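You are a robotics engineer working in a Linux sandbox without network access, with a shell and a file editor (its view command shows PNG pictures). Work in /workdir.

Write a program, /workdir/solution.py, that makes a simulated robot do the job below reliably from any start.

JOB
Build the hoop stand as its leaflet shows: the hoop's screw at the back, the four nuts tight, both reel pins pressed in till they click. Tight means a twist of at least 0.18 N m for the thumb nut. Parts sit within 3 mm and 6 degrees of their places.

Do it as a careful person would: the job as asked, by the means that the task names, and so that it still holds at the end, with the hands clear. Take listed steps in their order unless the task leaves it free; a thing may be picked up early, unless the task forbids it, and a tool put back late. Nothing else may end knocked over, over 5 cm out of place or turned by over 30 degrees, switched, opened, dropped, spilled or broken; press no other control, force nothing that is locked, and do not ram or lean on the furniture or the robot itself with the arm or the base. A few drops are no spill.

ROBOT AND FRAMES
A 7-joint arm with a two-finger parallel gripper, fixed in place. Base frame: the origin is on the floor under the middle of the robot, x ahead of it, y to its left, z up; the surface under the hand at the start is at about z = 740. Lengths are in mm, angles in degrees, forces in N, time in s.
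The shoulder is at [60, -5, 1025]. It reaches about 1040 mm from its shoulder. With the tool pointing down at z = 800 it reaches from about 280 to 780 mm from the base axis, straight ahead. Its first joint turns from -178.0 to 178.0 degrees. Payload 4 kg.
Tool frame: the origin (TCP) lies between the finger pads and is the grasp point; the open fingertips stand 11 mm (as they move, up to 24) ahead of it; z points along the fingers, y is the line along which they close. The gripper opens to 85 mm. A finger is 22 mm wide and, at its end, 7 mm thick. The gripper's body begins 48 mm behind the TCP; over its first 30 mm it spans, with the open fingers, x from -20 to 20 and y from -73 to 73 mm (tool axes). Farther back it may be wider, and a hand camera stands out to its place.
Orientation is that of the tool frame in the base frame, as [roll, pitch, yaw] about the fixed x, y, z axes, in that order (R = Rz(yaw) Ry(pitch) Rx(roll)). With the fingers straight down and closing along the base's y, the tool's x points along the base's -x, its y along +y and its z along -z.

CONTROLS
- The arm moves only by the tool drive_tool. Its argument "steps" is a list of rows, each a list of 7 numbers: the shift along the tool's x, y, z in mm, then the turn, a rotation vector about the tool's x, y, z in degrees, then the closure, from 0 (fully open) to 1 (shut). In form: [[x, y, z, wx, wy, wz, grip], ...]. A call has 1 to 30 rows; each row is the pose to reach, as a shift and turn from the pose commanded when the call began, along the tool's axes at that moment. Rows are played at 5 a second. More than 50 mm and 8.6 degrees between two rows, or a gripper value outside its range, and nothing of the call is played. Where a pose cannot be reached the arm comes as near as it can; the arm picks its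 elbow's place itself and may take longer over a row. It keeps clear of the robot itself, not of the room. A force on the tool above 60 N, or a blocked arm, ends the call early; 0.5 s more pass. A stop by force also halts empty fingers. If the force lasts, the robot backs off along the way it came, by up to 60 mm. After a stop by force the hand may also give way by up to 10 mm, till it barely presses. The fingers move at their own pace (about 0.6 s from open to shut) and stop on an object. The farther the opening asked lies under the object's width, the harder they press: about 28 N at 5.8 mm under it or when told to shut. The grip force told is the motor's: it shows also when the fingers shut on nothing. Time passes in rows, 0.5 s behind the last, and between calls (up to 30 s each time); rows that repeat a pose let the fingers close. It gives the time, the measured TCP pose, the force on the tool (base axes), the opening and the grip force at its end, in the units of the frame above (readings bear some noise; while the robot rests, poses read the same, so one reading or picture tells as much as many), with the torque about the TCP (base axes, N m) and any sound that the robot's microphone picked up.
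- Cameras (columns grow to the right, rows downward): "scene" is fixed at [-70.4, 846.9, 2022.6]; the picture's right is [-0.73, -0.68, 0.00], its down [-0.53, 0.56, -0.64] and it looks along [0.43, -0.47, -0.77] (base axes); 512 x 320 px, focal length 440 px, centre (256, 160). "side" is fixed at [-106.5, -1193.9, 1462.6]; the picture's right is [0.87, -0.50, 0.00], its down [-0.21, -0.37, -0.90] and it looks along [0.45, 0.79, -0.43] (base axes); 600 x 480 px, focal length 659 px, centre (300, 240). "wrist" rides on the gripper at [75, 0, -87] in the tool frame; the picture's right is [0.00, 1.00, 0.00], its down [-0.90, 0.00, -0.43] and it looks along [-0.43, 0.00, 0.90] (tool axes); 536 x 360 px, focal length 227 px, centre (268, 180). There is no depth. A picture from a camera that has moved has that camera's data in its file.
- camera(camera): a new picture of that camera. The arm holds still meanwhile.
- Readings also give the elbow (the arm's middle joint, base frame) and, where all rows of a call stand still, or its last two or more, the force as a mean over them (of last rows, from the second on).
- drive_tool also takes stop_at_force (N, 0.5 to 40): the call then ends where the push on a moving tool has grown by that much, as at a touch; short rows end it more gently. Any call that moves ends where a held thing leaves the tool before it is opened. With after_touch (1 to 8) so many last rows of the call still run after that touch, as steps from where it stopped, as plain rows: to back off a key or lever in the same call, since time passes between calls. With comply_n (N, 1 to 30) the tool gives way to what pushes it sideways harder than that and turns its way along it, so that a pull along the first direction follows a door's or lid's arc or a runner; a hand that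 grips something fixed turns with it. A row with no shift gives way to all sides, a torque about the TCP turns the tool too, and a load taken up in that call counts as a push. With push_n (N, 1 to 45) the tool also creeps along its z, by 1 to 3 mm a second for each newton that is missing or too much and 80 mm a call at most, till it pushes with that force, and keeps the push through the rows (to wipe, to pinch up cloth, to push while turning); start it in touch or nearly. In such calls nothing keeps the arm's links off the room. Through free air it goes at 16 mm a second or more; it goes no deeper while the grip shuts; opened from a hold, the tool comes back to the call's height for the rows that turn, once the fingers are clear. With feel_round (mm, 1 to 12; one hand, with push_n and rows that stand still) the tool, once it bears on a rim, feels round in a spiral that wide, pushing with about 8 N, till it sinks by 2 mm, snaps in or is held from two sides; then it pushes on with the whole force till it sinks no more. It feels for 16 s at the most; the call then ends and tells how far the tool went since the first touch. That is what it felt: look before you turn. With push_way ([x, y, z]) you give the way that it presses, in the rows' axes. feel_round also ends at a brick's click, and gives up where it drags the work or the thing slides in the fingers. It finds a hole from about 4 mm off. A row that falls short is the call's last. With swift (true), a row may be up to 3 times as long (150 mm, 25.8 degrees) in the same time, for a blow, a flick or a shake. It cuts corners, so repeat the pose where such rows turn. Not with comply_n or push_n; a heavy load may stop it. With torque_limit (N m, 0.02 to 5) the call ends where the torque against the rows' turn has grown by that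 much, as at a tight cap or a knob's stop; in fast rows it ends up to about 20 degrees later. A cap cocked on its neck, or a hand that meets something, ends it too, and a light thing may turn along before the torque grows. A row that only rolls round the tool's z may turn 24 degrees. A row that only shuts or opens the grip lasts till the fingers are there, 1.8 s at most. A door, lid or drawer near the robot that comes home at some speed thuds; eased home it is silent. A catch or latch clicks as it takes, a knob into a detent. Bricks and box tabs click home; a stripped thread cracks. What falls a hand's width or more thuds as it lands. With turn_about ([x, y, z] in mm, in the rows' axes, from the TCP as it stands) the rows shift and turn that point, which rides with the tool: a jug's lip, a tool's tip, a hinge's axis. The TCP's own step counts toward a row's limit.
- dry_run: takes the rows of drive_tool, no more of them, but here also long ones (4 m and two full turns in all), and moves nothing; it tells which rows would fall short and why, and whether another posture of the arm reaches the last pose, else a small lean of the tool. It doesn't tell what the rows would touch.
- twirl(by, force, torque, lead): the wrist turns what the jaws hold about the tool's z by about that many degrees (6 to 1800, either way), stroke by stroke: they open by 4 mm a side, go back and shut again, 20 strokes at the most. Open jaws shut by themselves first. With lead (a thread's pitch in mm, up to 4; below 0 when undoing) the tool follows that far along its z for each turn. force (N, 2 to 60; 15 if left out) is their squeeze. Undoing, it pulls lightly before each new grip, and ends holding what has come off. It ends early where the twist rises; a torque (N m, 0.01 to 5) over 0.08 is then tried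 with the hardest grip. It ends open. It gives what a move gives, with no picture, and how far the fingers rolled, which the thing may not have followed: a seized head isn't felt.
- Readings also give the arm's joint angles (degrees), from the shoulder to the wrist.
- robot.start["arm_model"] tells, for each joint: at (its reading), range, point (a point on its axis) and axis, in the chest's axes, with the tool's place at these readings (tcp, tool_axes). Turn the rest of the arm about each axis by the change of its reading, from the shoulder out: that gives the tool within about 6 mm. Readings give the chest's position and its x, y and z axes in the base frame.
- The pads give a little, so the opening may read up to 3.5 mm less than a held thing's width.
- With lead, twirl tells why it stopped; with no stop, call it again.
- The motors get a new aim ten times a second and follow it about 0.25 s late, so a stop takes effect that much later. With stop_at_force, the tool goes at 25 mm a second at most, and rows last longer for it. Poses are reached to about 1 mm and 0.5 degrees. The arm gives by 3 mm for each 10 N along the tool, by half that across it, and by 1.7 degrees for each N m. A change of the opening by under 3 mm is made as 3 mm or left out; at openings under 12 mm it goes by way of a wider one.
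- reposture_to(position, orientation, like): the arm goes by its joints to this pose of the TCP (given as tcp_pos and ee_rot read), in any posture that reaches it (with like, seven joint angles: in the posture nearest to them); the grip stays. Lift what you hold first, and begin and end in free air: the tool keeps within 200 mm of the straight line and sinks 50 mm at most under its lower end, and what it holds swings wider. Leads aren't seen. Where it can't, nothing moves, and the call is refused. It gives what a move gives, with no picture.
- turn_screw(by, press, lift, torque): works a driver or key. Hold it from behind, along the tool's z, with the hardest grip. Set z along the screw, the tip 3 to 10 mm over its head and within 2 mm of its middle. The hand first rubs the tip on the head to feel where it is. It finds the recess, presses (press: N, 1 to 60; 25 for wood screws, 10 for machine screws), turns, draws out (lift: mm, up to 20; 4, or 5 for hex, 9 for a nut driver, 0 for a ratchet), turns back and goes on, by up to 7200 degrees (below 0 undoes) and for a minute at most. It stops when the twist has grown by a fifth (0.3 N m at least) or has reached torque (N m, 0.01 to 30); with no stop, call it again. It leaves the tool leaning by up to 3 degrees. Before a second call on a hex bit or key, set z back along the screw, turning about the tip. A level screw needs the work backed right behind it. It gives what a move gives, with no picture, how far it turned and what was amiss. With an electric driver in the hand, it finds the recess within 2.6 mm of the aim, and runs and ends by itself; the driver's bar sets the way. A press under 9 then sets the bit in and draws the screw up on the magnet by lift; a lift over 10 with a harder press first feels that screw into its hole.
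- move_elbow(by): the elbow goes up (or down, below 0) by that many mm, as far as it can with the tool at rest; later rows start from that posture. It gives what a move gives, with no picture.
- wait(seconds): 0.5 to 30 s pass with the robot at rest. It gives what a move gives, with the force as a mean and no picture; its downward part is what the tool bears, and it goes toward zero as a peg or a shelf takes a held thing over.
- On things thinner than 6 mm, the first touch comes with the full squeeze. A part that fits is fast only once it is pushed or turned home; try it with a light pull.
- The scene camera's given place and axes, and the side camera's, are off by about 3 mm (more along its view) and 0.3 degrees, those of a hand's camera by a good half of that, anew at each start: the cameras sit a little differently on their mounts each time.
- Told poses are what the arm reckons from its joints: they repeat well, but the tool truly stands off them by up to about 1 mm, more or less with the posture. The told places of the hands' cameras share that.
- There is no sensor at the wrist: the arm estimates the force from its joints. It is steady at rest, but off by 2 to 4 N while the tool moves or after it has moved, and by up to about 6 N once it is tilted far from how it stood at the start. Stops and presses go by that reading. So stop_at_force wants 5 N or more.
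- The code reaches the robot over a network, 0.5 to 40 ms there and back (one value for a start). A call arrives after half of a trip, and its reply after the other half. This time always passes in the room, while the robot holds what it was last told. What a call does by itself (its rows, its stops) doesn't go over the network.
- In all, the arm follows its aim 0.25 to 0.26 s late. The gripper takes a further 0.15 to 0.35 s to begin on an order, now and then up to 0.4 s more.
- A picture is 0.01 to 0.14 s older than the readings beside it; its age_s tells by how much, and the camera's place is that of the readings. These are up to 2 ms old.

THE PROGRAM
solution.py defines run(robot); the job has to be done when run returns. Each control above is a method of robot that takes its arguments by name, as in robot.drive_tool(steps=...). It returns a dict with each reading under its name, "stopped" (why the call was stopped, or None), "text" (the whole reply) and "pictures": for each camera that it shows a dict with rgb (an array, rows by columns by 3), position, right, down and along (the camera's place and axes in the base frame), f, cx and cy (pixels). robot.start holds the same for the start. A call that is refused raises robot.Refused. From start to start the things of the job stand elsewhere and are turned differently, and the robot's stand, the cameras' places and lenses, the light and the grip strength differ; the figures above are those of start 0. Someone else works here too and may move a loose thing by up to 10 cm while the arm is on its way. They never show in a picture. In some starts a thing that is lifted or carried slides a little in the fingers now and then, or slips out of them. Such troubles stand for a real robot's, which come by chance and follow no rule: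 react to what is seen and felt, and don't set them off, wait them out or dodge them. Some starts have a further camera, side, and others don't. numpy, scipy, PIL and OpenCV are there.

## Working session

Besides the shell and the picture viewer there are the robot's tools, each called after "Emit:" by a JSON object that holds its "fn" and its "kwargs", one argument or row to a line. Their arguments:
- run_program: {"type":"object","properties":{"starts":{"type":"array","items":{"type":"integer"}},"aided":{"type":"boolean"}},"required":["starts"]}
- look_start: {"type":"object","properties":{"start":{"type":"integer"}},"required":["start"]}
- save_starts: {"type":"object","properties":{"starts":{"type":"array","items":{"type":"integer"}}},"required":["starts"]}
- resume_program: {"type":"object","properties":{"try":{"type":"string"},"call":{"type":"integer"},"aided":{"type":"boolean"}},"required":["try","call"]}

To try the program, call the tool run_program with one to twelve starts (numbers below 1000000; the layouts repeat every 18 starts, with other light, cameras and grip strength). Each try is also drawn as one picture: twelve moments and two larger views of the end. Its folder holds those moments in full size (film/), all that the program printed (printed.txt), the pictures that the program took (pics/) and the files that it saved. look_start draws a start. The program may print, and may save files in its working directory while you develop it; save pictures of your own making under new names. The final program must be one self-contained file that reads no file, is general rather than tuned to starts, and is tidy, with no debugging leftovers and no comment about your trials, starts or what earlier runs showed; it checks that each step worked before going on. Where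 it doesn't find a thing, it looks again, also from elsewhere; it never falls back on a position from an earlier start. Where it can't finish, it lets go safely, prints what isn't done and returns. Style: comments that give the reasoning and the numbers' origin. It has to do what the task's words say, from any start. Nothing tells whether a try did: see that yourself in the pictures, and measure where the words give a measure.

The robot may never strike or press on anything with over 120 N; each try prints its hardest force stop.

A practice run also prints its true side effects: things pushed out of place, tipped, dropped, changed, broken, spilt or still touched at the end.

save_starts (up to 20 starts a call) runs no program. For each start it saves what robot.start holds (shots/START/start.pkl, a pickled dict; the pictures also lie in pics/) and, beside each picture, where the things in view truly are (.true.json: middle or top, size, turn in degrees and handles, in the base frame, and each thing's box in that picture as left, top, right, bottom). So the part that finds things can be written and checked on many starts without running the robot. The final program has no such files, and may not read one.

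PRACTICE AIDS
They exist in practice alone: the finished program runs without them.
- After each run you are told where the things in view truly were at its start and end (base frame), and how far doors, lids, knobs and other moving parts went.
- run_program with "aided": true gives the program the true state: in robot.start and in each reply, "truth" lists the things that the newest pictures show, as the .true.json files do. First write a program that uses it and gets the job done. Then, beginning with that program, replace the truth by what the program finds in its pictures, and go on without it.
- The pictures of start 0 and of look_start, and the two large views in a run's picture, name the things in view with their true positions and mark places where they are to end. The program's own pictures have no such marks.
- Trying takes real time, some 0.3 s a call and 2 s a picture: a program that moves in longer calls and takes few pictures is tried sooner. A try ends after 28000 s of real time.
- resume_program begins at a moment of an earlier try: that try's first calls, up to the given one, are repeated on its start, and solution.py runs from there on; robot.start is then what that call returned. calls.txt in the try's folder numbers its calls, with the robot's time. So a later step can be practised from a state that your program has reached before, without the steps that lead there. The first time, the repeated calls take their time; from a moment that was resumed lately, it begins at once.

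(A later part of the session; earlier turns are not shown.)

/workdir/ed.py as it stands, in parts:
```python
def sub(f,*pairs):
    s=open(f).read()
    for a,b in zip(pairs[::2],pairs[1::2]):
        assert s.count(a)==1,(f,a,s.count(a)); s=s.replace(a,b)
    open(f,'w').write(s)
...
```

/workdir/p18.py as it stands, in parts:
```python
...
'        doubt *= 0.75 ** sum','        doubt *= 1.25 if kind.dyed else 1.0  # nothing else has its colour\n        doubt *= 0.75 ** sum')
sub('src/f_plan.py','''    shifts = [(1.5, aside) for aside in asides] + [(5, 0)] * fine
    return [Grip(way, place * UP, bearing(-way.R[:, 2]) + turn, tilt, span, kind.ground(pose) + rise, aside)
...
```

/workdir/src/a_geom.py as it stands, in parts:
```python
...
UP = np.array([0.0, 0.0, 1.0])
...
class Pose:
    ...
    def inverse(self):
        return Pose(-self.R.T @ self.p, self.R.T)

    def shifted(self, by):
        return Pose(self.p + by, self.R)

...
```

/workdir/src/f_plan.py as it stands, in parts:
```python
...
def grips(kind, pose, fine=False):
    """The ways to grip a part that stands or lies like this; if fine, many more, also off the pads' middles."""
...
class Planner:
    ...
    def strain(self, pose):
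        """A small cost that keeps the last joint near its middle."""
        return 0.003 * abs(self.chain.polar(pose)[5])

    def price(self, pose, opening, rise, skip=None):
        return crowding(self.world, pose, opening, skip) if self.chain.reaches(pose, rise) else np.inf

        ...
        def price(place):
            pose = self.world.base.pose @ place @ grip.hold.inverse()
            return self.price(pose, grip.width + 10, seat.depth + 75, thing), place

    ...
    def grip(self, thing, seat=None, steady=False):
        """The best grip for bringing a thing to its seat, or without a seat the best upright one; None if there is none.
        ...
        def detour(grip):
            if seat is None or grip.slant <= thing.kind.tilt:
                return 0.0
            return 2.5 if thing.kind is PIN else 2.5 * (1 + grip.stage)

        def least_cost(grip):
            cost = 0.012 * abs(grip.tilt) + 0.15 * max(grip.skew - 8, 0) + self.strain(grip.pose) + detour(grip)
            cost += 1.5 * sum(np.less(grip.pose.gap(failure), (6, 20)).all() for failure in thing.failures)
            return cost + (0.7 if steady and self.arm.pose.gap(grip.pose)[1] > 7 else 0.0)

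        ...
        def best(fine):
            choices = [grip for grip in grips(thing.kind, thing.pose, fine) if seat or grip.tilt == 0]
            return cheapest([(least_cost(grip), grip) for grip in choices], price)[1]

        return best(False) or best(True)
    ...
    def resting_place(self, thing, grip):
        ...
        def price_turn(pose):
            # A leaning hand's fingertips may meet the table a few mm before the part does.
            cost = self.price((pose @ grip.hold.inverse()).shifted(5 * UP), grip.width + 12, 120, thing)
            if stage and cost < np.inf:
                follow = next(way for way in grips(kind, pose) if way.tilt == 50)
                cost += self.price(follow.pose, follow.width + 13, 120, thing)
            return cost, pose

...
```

```bash
cd /workdir; cat drop.py; echo ------; cat ed.py; echo ------; cat t3.py; echo ------; cat mock.py; echo -----; cat fg3.py; echo ----; cat fr.py; echo ----; cat fr2.py; echo; cat fp.py
```

```text
# ---- practice hook: lets parts fall over the stand
ODDS = dict(PILLAR=.25, SEAT=.4, HOOP=.4, CLAMP=.4, NUT=.25, PIN=.4, GREEN=.4, PURPLE=.4, CUSHION=.6)
LIMIT = 1350
_insert, _find, _init, _view = Job.insert, Job.find, Job.__init__, Arm.view
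TRUTH = {}
def init(self, robot):
    _init(self, robot)
    self.dice = np.random.default_rng(int(robot.start['pictures']['scene']['rgb'].sum()) + 1)
    odds = {globals()[k]: v for k, v in ODDS.items()}
    self.drops = [seat for seat in self.seats if self.dice.random() < odds[seat.kind]]
    self.dropped = None
def view(self):
    self.call("wait", seconds=0.5)
    reply = self.robot.camera(camera="wrist")
    PICTURES[0] += 1; CALLS[0] += 1
    TRUTH[PICTURES[0]] = reply.get('truth') or []
    pickle.dump(TRUTH, open('truths.pkl', 'wb'))
    return View(reply["pictures"]["wrist"], self.width, holding=bool(self.span))
def insert(self, seat, place):
    if seat not in self.drops:
        return _insert(self, seat, place)
    self.drops.remove(seat)
    high = (self.world.base.pose @ place @ self.hold.inverse()).shifted((seat.depth + 20) * UP)
    poses = self.planner.route(high, self.held, self.hold)
    into = self.world.base.pose.inverse()
    over = [p for p in poses if (np.abs(into((p @ self.hold)(seat.kind.middle))[:2]) < (150, 110)).all() and self.arm.chain.solve(p) is not None] or [high]
    self.travel(over[self.dice.integers(len(over))])
    note('DROP', seat.kind.name, into @ self.arm.pose @ self.hold, 'call', CALLS[0] + 1)
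    self.dropped = self.held
    self.arm.jaws(self.grip.width + 14)
    raise Trouble("the part slipped out of the fingers")
def find(self, kind):
    before = PICTURES[0]
    try:
        return _find(self, kind)
    finally:
        if PICTURES[0] > before:
            word = kind.name.split()[0 if kind in (GREEN, PURPLE, SEAT, CLAMP) else -1]
            seen = {}
            for n in range(before + 1, PICTURES[0] + 1):
                for t in TRUTH[n]:
                    if word in t['name'].split() and (kind is not HOOP or 'base' not in t['name']):
                        c = t.get('centre') or t.get('middle') or t.get('top')
                        seen[tuple(np.round(c).astype(int).tolist())] = (t.get('tilt'), t.get('yaw'))
            note('TRUE', kind.name, seen, 'MINE', [fmt(t.middle) + ' l%.0f' % t.pose.lean for t in self.world.all(kind) if not t.lost and t.place is None])
def build(self):
    self.persist(self.survey)
    skip = 0
    for index, seat in enumerate(self.seats):
        if index < skip: continue
        if CLOCK[0] > LIMIT: return
        note('STEP', index, seat.kind.name, 'call', CALLS[0])
        try:
            self.persist(self.fill, seat)
            if seat.kind is NUT: seat.done = True
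            elif not seat.done: self.persist(self.click, seat)
        except Impasse as impasse:
            note('IMPASSE', impasse); print('IMPASSE', index, impasse)
            skip = 11 if index < 7 else 15 if index in (11, 12) else 0
            for thing in self.world.all(seat.kind):
                if thing.place is None: thing.lost = False
Job.insert, Job.find, Job.__init__, Arm.view, Job.build = insert, find, init, view, build
------
def sub(f,*pairs):
    s=open(f).read()
    for a,b in zip(pairs[::2],pairs[1::2]):
        assert s.count(a)==1,(f,a,s.count(a)); s=s.replace(a,b)
    open(f,'w').write(s)
def cut(f,a,b,new):
    s=open(f).read(); i=s.index(a); j=s.index(b,i) if b else len(s); open(f,'w').write(s[:i]+new+s[j:])
------
from dev import *
import sys
NAMES={'hoop stand base':BASE,'seat ring':SEAT,'embroidery hoop':HOOP,'clamp ring':CLAMP,'stand pillar':PILLAR,'purple floss reel':PURPLE,'green floss reel':GREEN,'pincushion':CUSHION,'thumb nut':NUT,'reel pin':PIN}
def build(l):
    V=[View(P,85) for P in survey(l)]; W=World(V[:8]); W.search(V[:8],[BASE]); 
    W.calibrate([W.adopt(v) for v in V[8:]]); W.search([W.adopt(v) for v in V]); return W,V
if __name__=='__main__':
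  L=[int(a) for a in sys.argv[1:]] or sorted(SURVEYS)
  if len(L)>1: LOG[0]=None
  ims=[]
  for l in L:
    t0=time.time(); W,V=build(l); out=[]
    for t in lp(SURVEYS[l]+'/truth.pkl'):
        k=NAMES[t['name']]; c=[(apart(x.pose(k.middle+[0,6*(k is HOOP),0]),t['centre']),wrap(x.pose.yaw-t['yaw'],360 if k is BASE else k.period or 1e-9),x.pose.lean) for x in W.all(k)]
        e=min(c) if c else (99,0,0)
        if e[0]>2.5 or abs(e[1])>2.5 or abs(e[2]-t['tilt'])>3: out.append((k.name,np.round(e,1).tolist()))
    print(l,'%.0fs'%(time.time()-t0),[k.name for k in W.missing()],out,W.mount,flush=True)
    ch=Chart(V[:8],W.corner,W.size); im=np.dstack([ch.layer(c,745) for c in('other','mat','cream')]); im=np.uint8(im*[120,90,255])
    for x in W.things:
        for s in x.kind.solids[:3]:
            cv2.polylines(im,[cv2.convexHull(np.int32((x.pose(s.ends(s.corners)).reshape(-1,3)[:,:2]-W.corner)/STEP))],True,(255,255,0),1)
    ims.append(cv2.resize(im,None,fx=.75,fy=.75,interpolation=cv2.INTER_AREA) if len(L)>1 else im)
    pickle.dump([(x.kind.name,x.pose.p,x.pose.R) for x in W.things]+[(W.corner,W.size,W.table)],open(f'v/world{l}.pkl','wb'))
  tile(ims,min(len(L),6))

------
from dev import *
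import sys
class Refused(Exception): pass
class Mock:
    Refused=Refused
    def __init__(s,l):
        s.start=pickle.load(open(f'shots/{l}/start.pkl','rb')); s.ch=Chain(s.start)
        s.pose=Pose(s.start['tcp_pos'],Rotation.from_euler('xyz',s.start['ee_rot'],degrees=True).as_matrix()); s.w=85; s.t=0; s.j7=s.start['joint angles'][6]; s.job=None; s.turn={}
    def reply(s,stopped=None,**kw):
        s.j7=s.ch.polar(s.pose,s.j7)[5]
        return dict(time=s.t,tcp_pos=np.round(s.pose.p,1).tolist(),ee_rot=Rotation.from_matrix(s.pose.R).as_euler('xyz',degrees=True).round(1).tolist(),wrist_force=0,moment=[0,0,0],grip_width=s.w,stopped=stopped,**{'joint angles':[0]*6+[round(s.j7)]},**kw)
    def drive_tool(s,steps,stop_at_force=None):
        p0=s.pose; heard=None; assert 1<=len(steps)<=30,len(steps)
        for r in steps:
            P=p0.stepped(np.array(r[:6])); d,a=s.pose.gap(P); assert d<=50 and a<=(24 if r[3]==r[4]==0 else 8.6),(d,a); s.pose=P; s.t+=.2
            s.j7=s.ch.polar(s.pose,s.j7)[5]
            if abs(s.j7)>176: print('j7!',s.j7,'at',round(s.t),s.pose.p.round(),round(s.pose.lean))
        s.t+=.5
        if stop_at_force and s.job.held: s.pose=s.pose.shifted((2+.35*stop_at_force)*UP); heard='snap'
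        g=steps[-1][6]
        if g<1: s.w=85*(1-g)
        elif not s.job.held:
            s.w=LAST[0].width; k=tuple(np.round(s.pose.p[:2]/20)); t=s.turn[k]=s.turn.get(k,0)+steps[-1][5]
            if t>2200: s.w=round(25.2*np.cos(np.radians(wrap(t,30))),1)
        return s.reply(heard=heard)
    def wait(s,seconds): s.t+=seconds; return s.reply()
    def twirl(s,by,lead,torque):
        k=tuple(np.round(s.pose.p[:2]/20)); t=s.turn.get(k,0); d=min(by,2050-t); s.turn[k]=t+d; s.t+=d/13+10
        return s.reply('the torque asked for' if d<by else None,**{'fingers rolled':d})
    def reposture_to(s,**k): return s.reply()
LAST=[None]
def go(l):
    r=Mock(l); job=r.job=Job(r); D=pickle.load(open(f'v/world{l}.pkl','rb')); K={k.name:k for k in KINDS}
    W=World.__new__(World); W.corner,W.size,W.table=D[-1]; W.mirages=[]; W.things=[Thing(K[n],Pose(p,R)) for n,p,R in D[:-1]]
    job.world=W; job.planner=Planner(job.arm,W); job.front=bearing(W.centre-job.arm.chain.foot[:2])
    job.survey=lambda:None; job.look=lambda t=None:None; job.gauge=job.confirm=lambda v:True
    ap=job.approach; out=[]
    def approach(thing,grip,seat=None):
        g=LAST[0]=ap(thing,grip,seat)
        c=crowding(W,g.pose,g.opening)
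        if thing.place is None and (g.tilt>10 or c>.5 or g.slant>12 or not seat): out.append('%s t%d s%d w%d o%d c%.1f'%(thing.kind.name.split()[0 if thing.kind is not PIN else 1],g.tilt,g.slant,g.width,g.opening,c))
        return g
    job.approach=approach; pd=job.put_down
    def put_down(): out.append('PARK'); pd()
    job.put_down=put_down; t0=time.time()
    try: job.build(); job.withdraw()
    except Impasse as e: print('IMPASSE',e)
    print(l,'%.0fs robot, %.0fs cpu'%(r.t,time.time()-t0),'; '.join(out),flush=True)
if __name__=='__main__':
    L=[int(a) for a in sys.argv[1:]]; LOG[0]=open('/tmp/mock%d.log'%L[0],'w')
    for l in L: go(l)
def mk(l):
    r=Mock(l); job=r.job=Job(r); D=pickle.load(open(f'v/world{l}.pkl','rb')); K={k.name:k for k in KINDS}
    W=World.__new__(World); W.corner,W.size,W.table=D[-1]; W.things=[Thing(K[n],Pose(p,R)) for n,p,R in D[:-1]]
    return W,Planner(job.arm,W)
-----
# false finds: every thing is known, one phantom is "missing"
from fp import *
import sys
LOG[0]=None
oj=World.judge; REC=[]
def judge(s,views,kind,score,pose,free=False):
    m,p=oj(s,views,kind,score,pose,free); REC.append((m,free,kind.raised(p),p,score)); return 0.0,p
World.judge=judge
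def test(run,ns,kinds,tag):
    S=pickle.load(open(run+'/snaps.pkl','rb'))
    n0=max([k for k in S if k<=ns[0]] or [min(S)])
    W=world(run,n0); 
    if S[n0]['held']: return
    V=[W.adopt(wv(run,n,S[n]['w'] if n in S else S[n0]['w'])) for n in ns]; out=[]
    for k in kinds:
        k.count+=1; REC.clear(); W.search(V,[k],fallen=k if len(ns)>1 else None); k.count-=1
        f=lambda a:max([r for r in REC if (r[1],r[2] or r[1])==a],key=lambda r:r[0],default=(0,))
        out.append('%s %.2f/%.2f/%.2f'%(k.name.split()[-1][:4],f((False,False))[0],f((False,True))[0],f((True,True))[0]))
    print(run[-3:],tag,ns[0],' '.join(out),flush=True)
for st in sys.argv[1:]:
    run='runs/030_start'+st; S=pickle.load(open(run+'/snaps.pkl','rb')); ks=sorted(S)
    KK=[PILLAR,NUT,PIN,GREEN,CUSHION]
    test(run,[9,10,11,12],KK+[SEAT,HOOP,CLAMP],'bare')
    # the circle after the hoop
    gaps=[a for a,b in zip(ks,ks[1:]) if b-a==5]
    for a in gaps[:1]: test(run,[a+1,a+2,a+3,a+4],KK+[CLAMP],'circ')
    L=open(run+'/log.txt').read().split('\n'); conf=[]; last=0
    for l in L:
        w=l.split()
        if len(w)>2 and w[1]=='look': last=int(w[2])
        if len(w)>2 and w[1]=='CONFIRM': conf.append(last)
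    for n in conf[0:16:3]: test(run,[n],KK,'one ')
----
from fp import *
import mock
def case(st,first,last,batch='031'):
    run=f'runs/{batch}_start{st}'; W=world(run,first); S=pickle.load(open(run+'/snaps.pkl','rb'))
    V=[W.adopt(wv(run,n)) for n in range(first,last+1)]
    for t in W.things:
        if t.place is not None: t.place=W.base.pose.inverse()@t.pose
    T=pickle.load(open(run+'/truths.pkl','rb')) if os.path.exists(run+'/truths.pkl') else {}
    return W,V,T.get(last)
----
from fr import *
import sys
LOG[0]=None
oj=World.judge; REC=[]
def judge(s,views,kind,score,pose,free=False):
    m,p=oj(s,views,kind,score,pose,free); REC.append((m,free,score,p)); return m,p
World.judge=judge
CASES=[(300,54,57,HOOP,'embro'),(306,48,51,HOOP,'embro'),(310,38,41,HOOP,'embro'),(301,105,108,GREEN,'green'),(302,89,92,GREEN,'green'),(311,127,130,PURPLE,'purple'),(308,160,163,PIN,'reel pin')]
for st,word,k,t0 in ((302,'pincushion',CUSHION,1030),(307,'thumb',NUT,353),(308,'thumb',NUT,848),(309,'thumb',NUT,638)):
    l=[l.split() for l in open(f'runs/031_start{st}/log.txt') if ' find ' in l and int(l.split()[0])>t0][0]; CASES.append((st,int(l[-2])-int(l[-1])+1,int(l[-2]),k,word))
ims=[]
for st,a,b,k,word in CASES:
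    W,V,T=case(st,a,b); th=[t for t in W.all(k) if t.lost][0]; REC.clear(); t0=time.time(); W.search(V,[k],fallen=k); t0=time.time()-t0
    t=min([x for x in T if word in x['name']],key=lambda x:apart(x['centre'],th.middle))
    print(st,k.name,t['centre'],t['tilt'],t['yaw'],'%.0fs'%t0)
    for r in sorted(REC,key=lambda r:-r[0])[:3]: print('   m%.2f'%r[0],'free' if r[1] else 'rest','sc%.2f'%r[2],fmt(r[3](k.middle+[0,6*(k is HOOP),0])),'l%.0f y%.0f'%(r[3].lean,r[3].yaw))
    if not th.lost:
        P=Planner(Arm(mock.Mock(st%18)),W); g=P.grip(th,[s for s in seats() if s.kind is k][0]); print('      grip',g and (g.pose.p,g.tilt,g.width,g.opening,round(g.crowding,1),round(g.slant),round(g.skew)))

from lk import *
def world(run,n):
    S=pickle.load(open(run+'/snaps.pkl','rb')); S=S[max(k for k in S if k<=n)]; K={k.name:k for k in KINDS}
    W=World([wv(run,i,85) for i in range(1,9)]); W.mount=S['mount']; W.mat=S['mat']
    for k,p,R,lost,placed in S['things']:
        t=Thing(K[k],Pose(p,R)); t.lost=lost; t.place=Pose([0,0,0]) if placed else None; W.things.append(t)
    return W
def wv(run,n,w=85):
    f=sorted(glob.glob(run+'/pics/*_wrist.json'),key=lambda x:int(os.path.basename(x).split('_')[0])); f=[x for x in f if not os.path.basename(x).startswith('000')][n-1]
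    return View(pic(run,int(os.path.basename(f).split('_')[0])),w,False)
if __name__=='__main__':
    run='runs/030_start254'; W=world(run,25); V=[W.adopt(wv(run,n)) for n in (26,27,28,29)]
    ch=Chart(V,W.corner,W.size)
    for t in W.things:
        if not t.lost: ch.explain(t)
    t0=time.time(); W.search(V,fallen=PILLAR); print(time.time()-t0)
    th=[t for t in W.all(PILLAR) if t.place is None][0]; print(th.middle)
    ims=[]
    for v,u in zip(V,ch.unexplained):
        im=draw(v,[(PILLAR,th.pose)],sc=1.5,lenient=True); m=cv2.resize(u*v.colour('wood'),None,fx=1.5,fy=1.5,interpolation=cv2.INTER_NEAREST)>0; im[m]=im[m]*[.6,.6,1]+[0,0,90]; ims.append(im)
    tile(ims,2)
    import mock
    r=mock.Mock(2); r.start=pickle.load(open('shots/2/start.pkl','rb')); P=Planner(Arm(r),W); g=P.grip(th,seats()[3]); print(g and (g.pose.p,g.tilt,g.width,g.opening,g.crowding,g.slant))
```

```bash
cd /workdir; cat mock2.py; echo -----; cat mock3.py; echo ----; cat dev.py; echo ---; cat lk.py; echo ---; awk '$1>=690 && $1<=800' runs/031_start311/log.txt | cut -c1-220 | head -60
```

```text
from mock import *
import mock
def go(l,name,how,seed):
    rng=np.random.default_rng(seed)
    r=Mock(l); job=r.job=Job(r); D=pickle.load(open(f'v/world{l}.pkl','rb')); K={k.name:k for k in KINDS}
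    W=World.__new__(World); W.corner,W.size,W.table=D[-1]; W.mirages=[]; W.things=[Thing(K[n],Pose(p,R)) for n,p,R in D[:-1]]
    job.world=W; job.planner=Planner(job.arm,W); job.front=bearing(W.centre-job.arm.chain.foot[:2])
    kind=K[name]; t=W.all(kind)[0]; W.things=[x for x in W.things if x.kind is not kind]
    cells=np.argwhere(cv2.erode(W.table,np.ones((15,15),np.uint8)))
    while True:
        c=cells[rng.integers(len(cells))][::-1]*STEP+W.corner
        P=Pose.flat(*c,TABLE,rng.uniform(0,360))@(kind.lying if how=='l' else kind.inverted)
        near=min((d.min() for d in W.distances(P(kind.points))),default=99)
        if 0<near<40 and 330<apart(c,job.arm.chain.foot)<800: break
    t.pose=P; W.things.append(t)
    job.look=lambda t=None:None; job.gauge=job.confirm=lambda v:None; job.find=lambda k:W.all(k)
    ap=job.approach; out=[]
    def approach(thing,grip,seat=None):
        g=LAST[0]=ap(thing,grip,seat); out.append('%s t%d s%d w%d'%(thing.kind.name[:5],g.tilt,g.slant,g.width)); return g
    job.approach=approach; t0=time.time()
    seat=[s for s in job.seats if s.kind is kind][0]
    import io,contextlib
    with contextlib.redirect_stdout(io.StringIO()) as o:
        try: job.persist(job.fill,seat); res='ok'
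        except Impasse as e: res='FAIL'
    print(l,name,how,'r%d near%d'%(apart(c,job.arm.chain.foot),near),res,'%.0fs'%r.t,'%.0fcpu'%(time.time()-t0),'; '.join(out[:7]),set(o.getvalue().replace('Trying again: ','').split('\n'))-{''} or '',flush=True)
LOG[0]=None
for i in range(int(sys.argv[3])): go([0,1,2,3,4,5,6,7,8,9,10,11,12,13,14,17][i%16],sys.argv[1],sys.argv[2],i)
-----
# fallen part near the built stand: mock3.py 'kind' s|l|i N [offset]
from mock import *
import mock
def go(l,name,how,seed):
    rng=np.random.default_rng(seed)
    r=Mock(l); job=r.job=Job(r); D=pickle.load(open(f'v/world{l}.pkl','rb')); K={k.name:k for k in KINDS}
    W=World.__new__(World); W.corner,W.size,W.table=D[-1]; W.mirages=[]; W.things=[Thing(K[n],Pose(p,R)) for n,p,R in D[:-1]]
    job.world=W; job.planner=Planner(job.arm,W); job.front=bearing(W.centre-job.arm.chain.foot[:2])
    kind=K[name]; seat=[s for s in job.seats if s.kind is kind][-1]
    for s in job.seats[:job.seats.index(seat)]:
        t=[t for t in W.all(s.kind) if t.place is None][0]; t.place=s.pose; t.pose=W.base.pose@s.pose; s.part=t
    t=[t for t in W.all(kind) if t.place is None][0]; W.things.remove(t)
    cells=np.argwhere(cv2.erode(W.table,np.ones((15,15),np.uint8)))
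    while True:
        c=cells[rng.integers(len(cells))][::-1]*STEP+W.corner
        P=Pose.flat(*c,TABLE,rng.uniform(0,360))@{'l':kind.lying,'i':kind.inverted,'s':Pose(0*UP)}[how]
        near=min((d.min() for d in W.distances(P(kind.points))),default=99)
        nb=BASE.distance(W.base.pose.inverse()(P(kind.points))).min()
        if 0<near and nb<15 and 330<apart(c,job.arm.chain.foot)<800: break
    t.pose=P; W.things.append(t)
    job.look=lambda t=None:None; job.gauge=job.confirm=lambda v:None; job.find=lambda k:[x for x in W.all(k) if x.place is None]
    ap=job.approach; out=[]
    def approach(thing,grip,seat=None):
        g=LAST[0]=ap(thing,grip,seat); out.append('%s t%d s%d w%d c%.1f'%(thing.kind.name[:5],g.tilt,g.slant,g.width,g.crowding)); return g
    job.approach=approach; t0=time.time(); job.persist.__func__
    import io,contextlib
    with contextlib.redirect_stdout(io.StringIO()) as o:
        try: job.fill(seat); res='ok'
        except (Impasse,Trouble) as e: res='FAIL '+str(e)[:30]
    print(l,name,how,'r%d near%.1f'%(apart(c,job.arm.chain.foot),nb),W.base.pose.inverse()(t.middle)[:2].round(),res,'%.0fcpu'%(time.time()-t0),'; '.join(out[:4]),flush=True)
LOG[0]=None
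for i in range(int(sys.argv[3])): go([0,1,2,3,4,5,6,7,8,9,10,11,12,13,14,17][i%16],sys.argv[1],sys.argv[2],i)
----
import glob,pickle,os,json,time,numpy as np,cv2
for f in sorted(glob.glob('/workdir/src/*.py')): exec(compile(open(f).read(),f,'exec'),globals())
from tools_common import load,truth,save,lp
np.set_printoptions(precision=2,suppress=True,linewidth=200)
def pic(run,n):
    P=json.load(open(f'{run}/pics/{n:03d}_wrist.json')); P['rgb']=cv2.imread(f'{run}/pics/{n:03d}_wrist.png')[...,::-1].copy(); return P
PAL={'mat':(0,110,60),'cream':(255,255,220),'wood':(170,100,40),'teal':(0,200,220),'green':(0,255,0),'purple':(200,0,255),'red':(255,0,0),'brass':(255,220,0)}
def labels(v):
    im=np.zeros(v.rgb.shape,np.uint8)
    for k,c in PAL.items(): im[v.colour(k)>0]=c
    im[v.clear==0]//=2
    return im
def draw(v,items,sc=3,window=1.5,lenient=False,crop=None):
    im=cv2.resize(np.clip(v.rgb*(.6+.6*v.clear[...,None]),0,255).astype(np.uint8),None,fx=sc,fy=sc,interpolation=cv2.INTER_CUBIC)
    for kind,pose in items:
        pts,n,px,f=find_edges(v,v.camera,kind,pose,window,lenient)
        if not len(pts): continue
        for a,b,ok in zip(v.project(pose(pts)),px,f):
            good=ok and np.linalg.norm(a-b)<.8
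            cv2.circle(im,tuple(np.round(((a+.5)*sc-.5)*16).astype(int).tolist()),16,(0,255,0) if good else (255,0,0),-1,cv2.LINE_AA,4)
    if crop:
        c=v.project(items[0][1](items[0][0].middle))*sc; im=cv2.getRectSubPix(im,(crop,crop),tuple(map(float,c)))
    return im
def tile(ims,c,path='/workdir/v/a.png'):
    H=max(i.shape[0] for i in ims);W=max(i.shape[1] for i in ims)
    ims=[cv2.copyMakeBorder(np.ascontiguousarray(i),0,H-i.shape[0],0,W-i.shape[1],0) for i in ims]
    while len(ims)%c: ims.append(ims[0]*0)
    save(path,np.vstack([np.hstack(ims[i:i+c]) for i in range(0,len(ims),c)]))
SURVEYS={int(d.split('start')[1])%18:d for d in sorted(glob.glob('/workdir/runs/02[12]_start*')) if os.path.exists(d+'/c3.pkl')}
def survey(l): return [lp(f'{SURVEYS[l]}/{n}.pkl')['P'] for n in [f's{i}' for i in range(8)]+[f'c{i}' for i in range(4)] if os.path.exists(f'{SURVEYS[l]}/{n}.pkl')]
---
# lk.py run n n n : pictures with model overlay
import sys
from dev import *
def state(run,n):
    S=pickle.load(open(run+'/snaps.pkl','rb'))[n]; K={k.name:k for k in KINDS}
    f=sorted(glob.glob(run+'/pics/*_wrist.json'),key=lambda x:int(os.path.basename(x).split('_')[0])); f=[x for x in f if not os.path.basename(x).startswith('000')][n-1]
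    v=View(pic(run,int(os.path.basename(f).split('_')[0])),S['w'],bool(S['held'])); v.camera=v.told.stepped(S['mount']); v.sort_colours(S['mat'])
    return v,S,[(K[k],Pose(p,R)) for k,p,R,lost,placed in S['things']]
if __name__=='__main__':
    ims=[]
    for a in sys.argv[1:]:
        if not a.isdigit(): run=glob.glob('runs/'+a)[0]; continue
        v,S,T=state(run,int(a)); T=[(k,p) for k,p in T if k is not LEAFLET and np.linalg.norm(p.p-v.camera.p)<330]
        im=draw(v,T,sc=1.5,lenient=True); cv2.putText(im,a,(5,20),0,.7,(255,255,0),2); ims.append(im)
    tile(ims,2)
---
690       . 512 drive 2  [567.4, 369.4, 889.6] [-180.0, 10.4, 75.9] F [0.0, -0.5, 0.7] w 27.40 j3,7 -5.70 34.50   
692       . 513 drive 1  [567.6, 369.1, 889.6] [-179.9, 10.5, 75.9] F [0.0, -0.5, 0.6] w 35.30 j3,7 -5.70 34.50   
692 travel [451.04 421.91 895.46] top 909.60
692       . 514 drive 1  [567.3, 369.7, 909.4] [-179.9, 10.4, 75.9] F [-0.3, -0.3, 0.0] w 35.30 j3,7 -5.70 35.00   
694       . 515 drive 7  [451.6, 421.4, 909.8] [179.8, 20.3, 57.9] F [-0.8, -0.4, 0.5] w 35.30 j3,7 -3.30 8.50   
695       . 516 drive 1  [450.1, 421.9, 894.9] [179.9, 19.9, 58.1] F [-0.3, 0.1, 1.5] w 35.30 j3,7 -3.50 8.20   
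696 look 81 [450.30 422.00 895.30]
696   refit clamp ring 0.84 303 [0.11 -0.00 0.00] -0.17
696 grip clamp ring <502.4 380.3 798.7 y66.8 l51.9> [451.28 422.06 815.46] yaw 57.92 tilt -20 w 15.50 35.50 slant 32.22
696 travel [451.28 422.06 860.46] top 895.30
698       . 519 drive 1  [451.8, 422.6, 880.4] [-180.0, 20.0, 58.1] F [-0.5, 0.4, -0.7] w 35.30 j3,7 -3.50 8.20   
698       . 520 drive 1  [451.5, 421.7, 860.1] [180.0, 20.1, 58.1] F [-1.6, 0.5, 0.2] w 35.30 j3,7 -3.50 7.90   
701       . 521 drive 12 {'stop_at_force': 7} [450.8, 421.4, 815.5] [-180.0, 20.1, 57.6] F [0.3, -0.5, 2.1] w 35.30 j3,7 -3.50 7.10   
702       . 522 drive 1  [451.2, 422.3, 815.9] [180.0, 20.0, 57.6] F [0.0, -0.8, 1.7] w 35.30 j3,7 -3.50 7.10   
703       . 523 drive 1  [451.3, 422.3, 815.9] [179.9, 20.0, 58.0] F [-0.5, -1.1, 1.3] w 16.30 j3,7 -3.50 7.40   
703 put down clamp ring <440.0 525.0 740.0 y54.1 l0.0>
703 travel [387.28 560.54 788.94] top 868.94
705       . 524 drive 2  [451.1, 422.3, 869.8] [180.0, 20.0, 58.1] F [-0.6, -0.9, -1.4] w 16.30 j3,7 -3.60 8.00   
708       . 525 drive 12  [388.0, 560.6, 867.3] [-171.7, -31.2, 44.0] F [-0.4, -1.4, -0.7] w 16.30 j3,7 -1.60 -17.10   
710       . 526 drive 2  [387.5, 560.7, 790.0] [-172.2, -31.5, 44.2] F [1.3, -1.7, 0.5] w 16.30 j3,7 0.60 -17.70   
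711 look 82 [387.50 560.70 789.90]
711   gauge clamp ring firm 0.86 179 [1.11 -1.27 -0.54 -0.21 -0.51 0.91]
712       . 529 drive 1  [386.0, 561.1, 775.9] [-171.9, -30.9, 43.6] F [1.7, -2.1, -0.3] w 16.30 j3,7 0.40 -18.00   
713       . 530 drive 1  [386.2, 561.3, 776.1] [-171.9, -30.9, 43.7] F [1.8, -2.0, -0.4] w 16.30 j3,7 0.40 -18.00   
714       . 531 drive 5 {'stop_at_force': 5} [387.1, 561.2, 767.7] [-171.9, -30.9, 43.7] F [1.5, -1.6, -0.1] w 16.30 j3,7 0.50 -17.90 stopped in row 5: the force on the tool changed by as much as was aske  
715       . 532 drive 1  [387.0, 561.3, 768.0] [-171.9, -30.9, 43.7] F [1.0, -1.3, -0.1] w 28.10 j3,7 0.50 -17.90   
716       . 533 drive 2  [386.6, 560.6, 842.6] [-172.0, -30.7, 43.2] F [1.1, -0.9, -0.4] w 28.10 j3,7 0.20 -17.90   
718       . 534 drive 1  [386.8, 561.0, 843.1] [-172.0, -30.7, 43.2] F [0.9, -1.0, -0.5] w 36.10 j3,7 0.20 -17.90   
718 travel [501.47 500.28 831.98] top 843.10
720       . 535 drive 10  [501.8, 501.5, 832.1] [-179.9, -0.1, 68.5] F [-1.0, -0.4, 0.2] w 36.10 j3,7 -9.70 16.10   
721 look 83 [501.80 501.30 831.70]
721   refit clamp ring 0.85 283 [0.06 0.70 0.00] 0.34
721 grip clamp ring <440.1 525.7 740.0 y54.4 l0.0> [501.67 501.35 766.98] yaw 68.43 tilt 0 w 15.50 35.50 slant 0.00
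722       . 538 drive 1  [501.7, 501.4, 812.4] [180.0, -0.1, 68.5] F [-0.3, 0.1, -0.8] w 36.10 j3,7 -9.50 15.90   
725       . 539 drive 12 {'stop_at_force': 7} [501.8, 501.5, 767.0] [-180.0, 0.0, 68.0] F [-1.0, -0.1, 1.2] w 36.10 j3,7 -9.20 15.20   
727       . 540 drive 1  [501.8, 501.5, 766.9] [-180.0, 0.0, 68.0] F [-0.9, 0.0, 1.2] w 16.30 j3,7 -9.10 15.20   
727 travel [481.51 225.72 909.90] top 909.90
728       . 541 drive 4  [501.5, 501.2, 906.8] [-180.0, 0.0, 68.0] F [-1.0, -1.5, -0.5] w 16.30 j3,7 -9.70 16.30   
730       . 542 drive 8  [482.5, 226.2, 910.0] [179.7, 0.3, 14.3] F [0.4, 0.0, -1.1] w 16.30 j3,7 1.00 -13.40   
732 look 84 [482.60 226.10 910.30]
732   refit base 0.68 181 [-0.24 0.77 0.00] -0.01
732   gauge clamp ring firm 0.87 210 [-0.72 -0.66 0.42 0.10 0.14 0.75]
732       . 545 drive 1  [480.9, 227.4, 895.7] [-180.0, -0.1, 13.5] F [-0.8, -0.8, 0.0] w 16.30 j3,7 1.10 -14.10   
733       . 546 drive 1  [482.2, 226.7, 895.7] [-179.9, -0.1, 13.4] F [-1.1, -0.7, -0.2] w 16.30 j3,7 1.10 -14.00   
734       . 547 drive 1  [480.9, 227.2, 895.5] [-180.0, -0.1, 13.4] F [-0.6, -0.6, -0.2] w 16.30 j3,7 1.10 -14.10   
736       . 548 drive 8 {'stop_at_force': 6.0} [481.6, 226.8, 868.5] [179.8, -0.5, 13.0] F [-1.0, -1.3, 1.2] w 16.30 j3,7 1.30 -14.90 stopped in row 8: the force on the tool changed by as much as was aske  
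736   probe -0.13 [0.52 -0.17]
737       . 549 drive 1  [481.6, 226.8, 868.5] [179.8, -0.5, 13.0] F [-0.8, -1.3, 0.7] w 25.10 j3,7 1.30 -14.90   
738       . 550 drive 2  [480.7, 226.8, 943.7] [179.8, -0.6, 13.0] F [-0.4, -0.4, -0.5] w 25.10 j3,7 1.20 -15.00   
739 look 85 [480.90 226.90 943.30]
739   refit base 0.72 187 [-0.14 -0.06 0.00] 0.04
739 CONFIRM clamp ring 0.79 254 [0.55 0.17 0.07 -0.16 0.30 -0.21]
739 STEP 7 thumb nut call 552
741       . 553 drive 1  [480.9, 226.9, 943.3] [179.8, -0.5, 13.0] F [-0.6, -0.6, -0.1] w 45.20 j3,7 1.20 -15.00   
741 travel [319.63 118.91 832.56] top 943.30
742       . 554 drive 6  [319.8, 118.2, 833.9] [180.0, 0.1, 30.1] F [0.0, -0.1, 0.7] w 45.20 j3,7 -3.60 3.30   
744 look 86 [320.00 118.50 833.80]
744   refit base 0.98 80 [0.44 0.39 0.00] 0.05
744   refit pin block 0.79 103 [0.44 -0.33 0.00] 0.17
744   refit thumb nut 0.98 53 [0.15 -0.12 0.00] 0.00
```

```bash
cd /workdir; awk '$1>=744 && $1<=800' runs/031_start311/log.txt | cut -c1-200 | head -48; OMP_NUM_THREADS=1 python lk.py '031_start311' 86 87 88 89
```

```text
744 look 86 [320.00 118.50 833.80]
744   refit base 0.98 80 [0.44 0.39 0.00] 0.05
744   refit pin block 0.79 103 [0.44 -0.33 0.00] 0.17
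744   refit thumb nut 0.98 53 [0.15 -0.12 0.00] 0.00
744   refit reel pin 0.87 78 [0.32 -0.20 0.00] -0.34
744   refit reel pin 0.80 51 [0.82 -0.70 0.00] 0.00
744   refit thumb nut 0.75 21 [-0.06 0.77 0.00] 0.00
744   refit thumb nut 0.91 49 [0.06 0.08 0.00] 0.00
744 grip thumb nut <319.8 118.8 740.0 y0.0 l0.0> [319.79 118.78 767.56] yaw 30.00 tilt 0 w 25 45 slant 0.00
744       . 557 drive 1  [319.1, 118.3, 811.9] [-179.9, 0.2, 30.1] F [-0.5, 0.4, 0.9] w 45.20 j3,7 -3.10 2.70   
748       . 558 drive 12 {'stop_at_force': 7} [320.6, 119.0, 767.9] [179.9, -0.4, 30.1] F [-0.8, 0.4, 1.0] w 45.20 j3,7 -1.50 1.70   
748       . 559 drive 1  [320.9, 119.0, 767.9] [-179.9, 0.3, 30.1] F [-0.6, 0.4, 0.7] w 45.20 j3,7 -1.70 1.90   
749       . 560 drive 1  [319.4, 118.8, 767.9] [179.7, 0.0, 29.6] F [-0.9, 0.4, 0.5] w 45.20 j3,7 -0.90 1.10   
751       . 561 drive 1  [319.4, 118.9, 768.0] [179.7, 0.0, 29.6] F [-0.9, 0.4, 0.4] w 0.00 j3,7 -0.90 1.00   
752       . 562 drive 1  [319.4, 118.9, 768.0] [179.7, 0.0, 29.6] F [-0.9, 0.4, 0.4] w 45.60 j3,7 -0.90 1.00   
753       . 563 drive 2  [319.1, 118.3, 842.6] [179.9, -0.2, 29.7] F [1.2, 1.0, 0.1] w 45.60 j3,7 -3.30 3.00   
753 TROUBLE the jaws did not shut on the thumb nut
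754       . 564 drive 1  [319.1, 118.4, 842.7] [180.0, -0.2, 29.7] F [1.3, 1.2, 0.1] w 85.10 j3,7 -3.30 3.00   
754 travel [393.29 166.66 943.00] top 943.00
758       . 565 drive 15  [393.5, 166.7, 942.7] [-179.9, 0.2, 144.7] F [-0.3, -1.3, -0.2] w 85.10 j3,7 -32.90 105.40   
759 travel [405.96 158.89 927.35] top 942.60
760       . 568 move_ 0 {'by': 200} [393.3, 166.7, 942.5] [-179.9, 0.2, 144.5] F [0.0, -1.0, 0.2] w 85.10 j3,7 -9.70 114.50   
764       . 569 drive 12  [406.4, 159.1, 927.9] [-179.8, 10.1, 64.9] F [-1.6, 0.6, 0.8] w 85.10 j3,7 7.10 35.60   
764 travel [404.09 143.03 943.00] top 943.00
769       . 572 drive 20  [403.8, 144.1, 941.3] [179.7, -0.6, -80.7] F [-1.1, -0.6, -0.7] w 85.10 j3,7 41.30 -88.40   
770       . 573 drive 2  [404.0, 143.2, 943.2] [179.9, -0.3, -95.4] F [-1.0, -0.3, -0.9] w 85.10 j3,7 44.50 -101.20   
771 find thumb nut [319.79 118.78 740.00] 89 3
771 found thumb nut [0.94, 0.69, 0.67, 0.63, 0.51, 0.49, 0.73, 0.53, 0.52, 0.67, 0.67, 0.67, 0.66, 0.68, 0.67] <280.8 182.0 740.0 y0.0 l0.0>
771 TRUE thumb nut {(290, 360, 747): (0, -163.0), (307, 307, 747): (0, 164.0), (320, 216, 747): (0, 84.0), (281, 181, 747): (0, -53.0)} MINE ['[280.77 182.01 747.00] l0', '[306.69 308.60 747.00] l0', 
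774       . 576 drive 1  [404.3, 143.5, 943.3] [179.9, -0.3, -95.2] F [-1.1, -0.5, -0.9] w 45.20 j3,7 44.40 -101.10   
774 travel [280.77 182.01 832.56] top 943.30
776       . 577 move_ 0 {'by': 200} [404.3, 143.5, 943.4] [179.9, -0.3, -95.2] F [-0.9, -0.4, -0.8] w 45.20 j3,7 31.30 -106.70   
780       . 578 drive 16  [280.5, 183.2, 832.5] [-179.8, 0.0, 29.7] F [1.0, -1.3, -0.5] w 45.20 j3,7 -3.00 -11.40   
781 look 90 [280.60 183.20 832.50]
781   refit base 1.00 82 [0.39 -0.23 0.00] -0.18
781   refit thumb nut 0.98 53 [0.56 -0.36 0.00] 0.00
781   refit reel pin 0.69 58 [0.36 -0.34 0.00] -0.09
781   refit thumb nut 0.87 47 [0.38 -0.54 0.00] 0.00
781   refit thumb nut 0.88 46 [0.30 0.35 0.00] 0.00
781   refit thumb nut 0.78 42 [0.33 -0.45 0.00] 0.00
781 grip thumb nut <281.3 181.7 740.0 y0.0 l0.0> [281.33 181.65 767.56] yaw 30.00 tilt 0 w 25 45 slant 0.00
782       . 581 drive 1  [281.9, 180.8, 812.3] [179.9, -0.2, 30.2] F [0.8, -0.1, 0.5] w 45.20 j3,7 -2.30 -11.70   
782       . 582 drive 1  [280.8, 181.7, 812.3] [179.9, -0.1, 30.2] F [1.2, -0.6, 0.6] w 45.20 j3,7 -2.30 -11.80   
786       . 583 drive 12 {'stop_at_force': 7} [281.6, 181.6, 767.8] [-180.0, -0.1, 29.6] F [0.3, -1.2, 0.9] w 45.20 j3,7 -1.10 -12.60   
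787       . 584 drive 1  [281.4, 181.6, 767.6] [-180.0, -0.1, 29.6] F [0.4, -1.2, 1.1] w 25.10 j3,7 -1.10 -12.60   
787 travel [398.59 218.72 909.10] top 909.10
788       . 585 drive 3  [282.1, 182.3, 848.3] [-180.0, -0.1, 29.6] F [0.7, 0.0, -1.4] w 25.10 j3,7 -3.10 -11.50   
790       . 586 drive 4  [398.7, 218.2, 908.4] [-180.0, 0.1, 30.1] F [-0.9, -0.3, 0.0] w 25.10 j3,7 -2.50 -3.60   
```

```bash
cd /workdir; cat > p20.py <<'EOF'
from ed import *
sub('src/f_plan.py',
'''            choices = [grip for grip in grips(thing.kind, thing.pose, fine) if seat or grip.tilt == 0]
''','''            choices = [grip for grip in grips(thing.kind, thing.pose, fine)
                       if (seat or grip.tilt == 0) and (thing.kind.lying or grip.stage == 0)]
''',
'''            cost = 0.012 * abs(grip.tilt) + 0.15 * max(grip.skew - 8, 0) + self.strain(grip.pose) + detour(grip)
''','''            lean = max(abs(grip.tilt), grip.slant if thing.kind.wall else 0)
            cost = 0.012 * lean + 0.15 * max(grip.skew - 8, 0) + self.strain(grip.pose) + detour(grip)
''',
'''            cost = self.price((pose @ grip.hold.inverse()).shifted(5 * UP), grip.width + 12, 120, thing)
''','''            cost = self.price((pose @ grip.hold.inverse()).shifted((12 if kind.wall else 5) * UP), grip.width + 12, 120, thing)
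''')
EOF
python p20.py; grep -n "DROP seat\|DROP clamp\|DROP hoop" runs/031_*/log.txt | cut -c1-120; grep -h -A3 " find seat\| find clamp" runs/031_*/log.txt | grep -v "^--" | grep " find \|found \|TRUE" | cut -c1-260 | head -60
```

```text
runs/031_start300/log.txt:325:373 DROP seat ring <-126.8 -35.2 141.7 y92.2 l0.3> call 248
runs/031_start300/log.txt:428:487 DROP hoop <79.5 52.4 159.8 y-52.2 l0.1> call 330
runs/031_start301/log.txt:301:304 DROP seat ring <-34.9 -38.9 142.7 y179.5 l0.3> call 228
runs/031_start301/log.txt:440:464 DROP hoop <-39.7 74.6 161.4 y-7.4 l0.4> call 349
runs/031_start302/log.txt:354:405 DROP clamp ring <-52.9 10.0 140.6 y90.8 l0.2> call 284
runs/031_start306/log.txt:309:378 DROP seat ring <-91.5 8.2 143.0 y92.8 l0.1> call 237
runs/031_start306/log.txt:374:451 DROP hoop <15.7 10.9 159.8 y-31.3 l0.1> call 289
runs/031_start308/log.txt:300:323 DROP seat ring <-40.4 0.9 142.2 y89.8 l0.4> call 223
runs/031_start308/log.txt:636:690 DROP clamp ring <-48.8 -98.4 142.7 y89.9 l0.2> call 495
runs/031_start310/log.txt:297:341 DROP hoop <90.7 56.5 160.6 y39.3 l0.3> call 223
runs/031_start311/log.txt:292:309 DROP seat ring <-129.1 -25.6 141.3 y175.5 l0.1> call 212
runs/031_start311/log.txt:444:472 DROP clamp ring <-86.4 8.3 142.0 y178.2 l0.1> call 331
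395 find seat ring [548.70 213.50 0.00] 44 4
395 found seat ring [0.0, 0.76, 0.55, 0.55, 0.32, 0.36, 0.55, 0.38] <533.2 274.3 762.0 y5.0 l0.0>
395 TRUE seat ring {(533, 274, 768): (0, -85.0)} MINE ['[533.17 274.32 768.50] l0']
434 find seat ring [512.80 334.90 0.00] 49 4
434 found seat ring [0.0, 0.74, 0.57, 0.55, 0.55, 0.55, 0.55, 0.54] <526.0 284.5 762.0 y6.9 l0.0>
434 TRUE seat ring {(525, 284, 768): (0, -83.0)} MINE ['[525.97 284.54 768.50] l0']
326 find seat ring [635.30 55.60 0.00] 33 4
326 found seat ring [0.0, 0.21, 0.51, 0.51, 0.31, 0.39, 0.39, 0.0] <611.7 116.9 827.6 y-170.6 l61.1>
361 find seat ring None 41 12
361 found seat ring [0.18, 0.52, 0.51, 0.5, 0.27, 0.37, 0.21] <611.7 116.9 827.5 y99.2 l61.1>
361 TRUE seat ring {(612, 111, 830): (61, -81.0)} MINE ['[612.62 111.33 830.67] l61']
425 find clamp ring [413.70 397.90 0.00] 55 4
425 found clamp ring [0.0, 0.18, 0.55, 0.55, 0.55, 0.54, 0.0, 0.0] <464.6 357.8 854.5 y50.5 l8.1>
425 TRUE clamp ring {(464, 357, 858): (8, 141.0)} MINE ['[464.62 357.17 858.97] l8']
400 find seat ring [491.40 155.90 0.00] 43 4
400 found seat ring [0.0, 0.77, 0.0, 0.56, 0.39, 0.55, 0.55, 0.37] <524.8 80.9 762.0 y11.1 l0.0>
400 TRUE seat ring {(525, 81, 768): (0, -79.0)} MINE ['[524.82 80.90 768.50] l0']
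344 find seat ring [546.80 367.60 0.00] 37 4
344 found seat ring [0.3, 0.54, 0.53, 0.53, 0.43, 0.42] <489.9 405.1 863.1 y-135.3 l0.1>
379 find seat ring None 45 12
379 found seat ring [0.42, 0.35, 0.26, 0.28, 0.26, 0.3] <489.6 404.9 867.3 y-135.3 l3.9>
379 TRUE seat ring {(490, 405, 870): (0, 45.0)} MINE ['[489.95 405.16 873.79] l4']
416 find seat ring [489.93 404.53 867.30] 50 4
416 found seat ring [0.0, 0.26, 0.45, 0.44, 0.52, 0.52, 0.42, 0.3] <473.4 396.7 807.5 y-48.8 l37.4>
452 find seat ring None 58 12
452 found seat ring [0.0, 0.25, 0.52, 0.52, 0.52, 0.43, 0.51, 0.51] <473.4 396.7 807.5 y-48.8 l37.4>
452 TRUE seat ring {(476, 394, 812): (37, 41.0)} MINE ['[475.95 393.76 812.69] l37']
710 find clamp ring [444.80 286.00 0.00] 86 4
710 found clamp ring [0.0, 0.22, 0.59, 0.59, 0.57, 0.57, 0.56, 0.56] <407.0 335.3 796.6 y56.9 l49.4>
710 TRUE clamp ring {(405, 332, 799): (49, 147.0)} MINE ['[405.12 332.46 799.55] l49']
300 find seat ring [426.50 80.30 0.00] 37 3
300 found seat ring [0.82, 0.59, 0.59, 0.59, 0.59, 0.58, 0.58] <414.5 132.6 740.0 y12.4 l0.0>
300 TRUE seat ring {(415, 133, 746): (0, -168.0)} MINE ['[414.47 132.62 746.50] l0']
416 find clamp ring [585.00 209.80 0.00] 52 4
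416 found clamp ring [0.88, 0.64, 0.64, 0.64, 0.64, 0.64, 0.63] <602.8 157.0 740.0 y4.2 l0.0>
416 TRUE clamp ring {(603, 157, 744): (0, 94.0)} MINE ['[602.80 156.95 744.50] l0']
332 find seat ring [377.20 400.10 0.00] 38 4
332 found seat ring [0.0, 0.54, 0.49, 0.57, 0.56, 0.55, 0.0, 0.54] <402.1 350.7 760.9 y96.7 l11.6>
332 TRUE seat ring {(401, 351, 767): (12, -83.0)} MINE ['[401.12 351.52 767.27] l12']
494 find clamp ring [410.80 355.30 0.00] 58 4
494 found clamp ring [0.0, 0.16, 0.54, 0.54, 0.53, 0.52, 0.41, 0.32] <501.4 380.1 798.7 y-112.1 l51.9>
531 find clamp ring None 66 12
531 found clamp ring [0.0, 0.17, 0.48, 0.53, 0.44, 0.52, 0.52, 0.44] <501.4 380.1 798.7 y67.9 l51.9>
531 TRUE clamp ring {(502, 383, 801): (52, 68.0)} MINE ['[502.70 383.34 801.45] l52']
```

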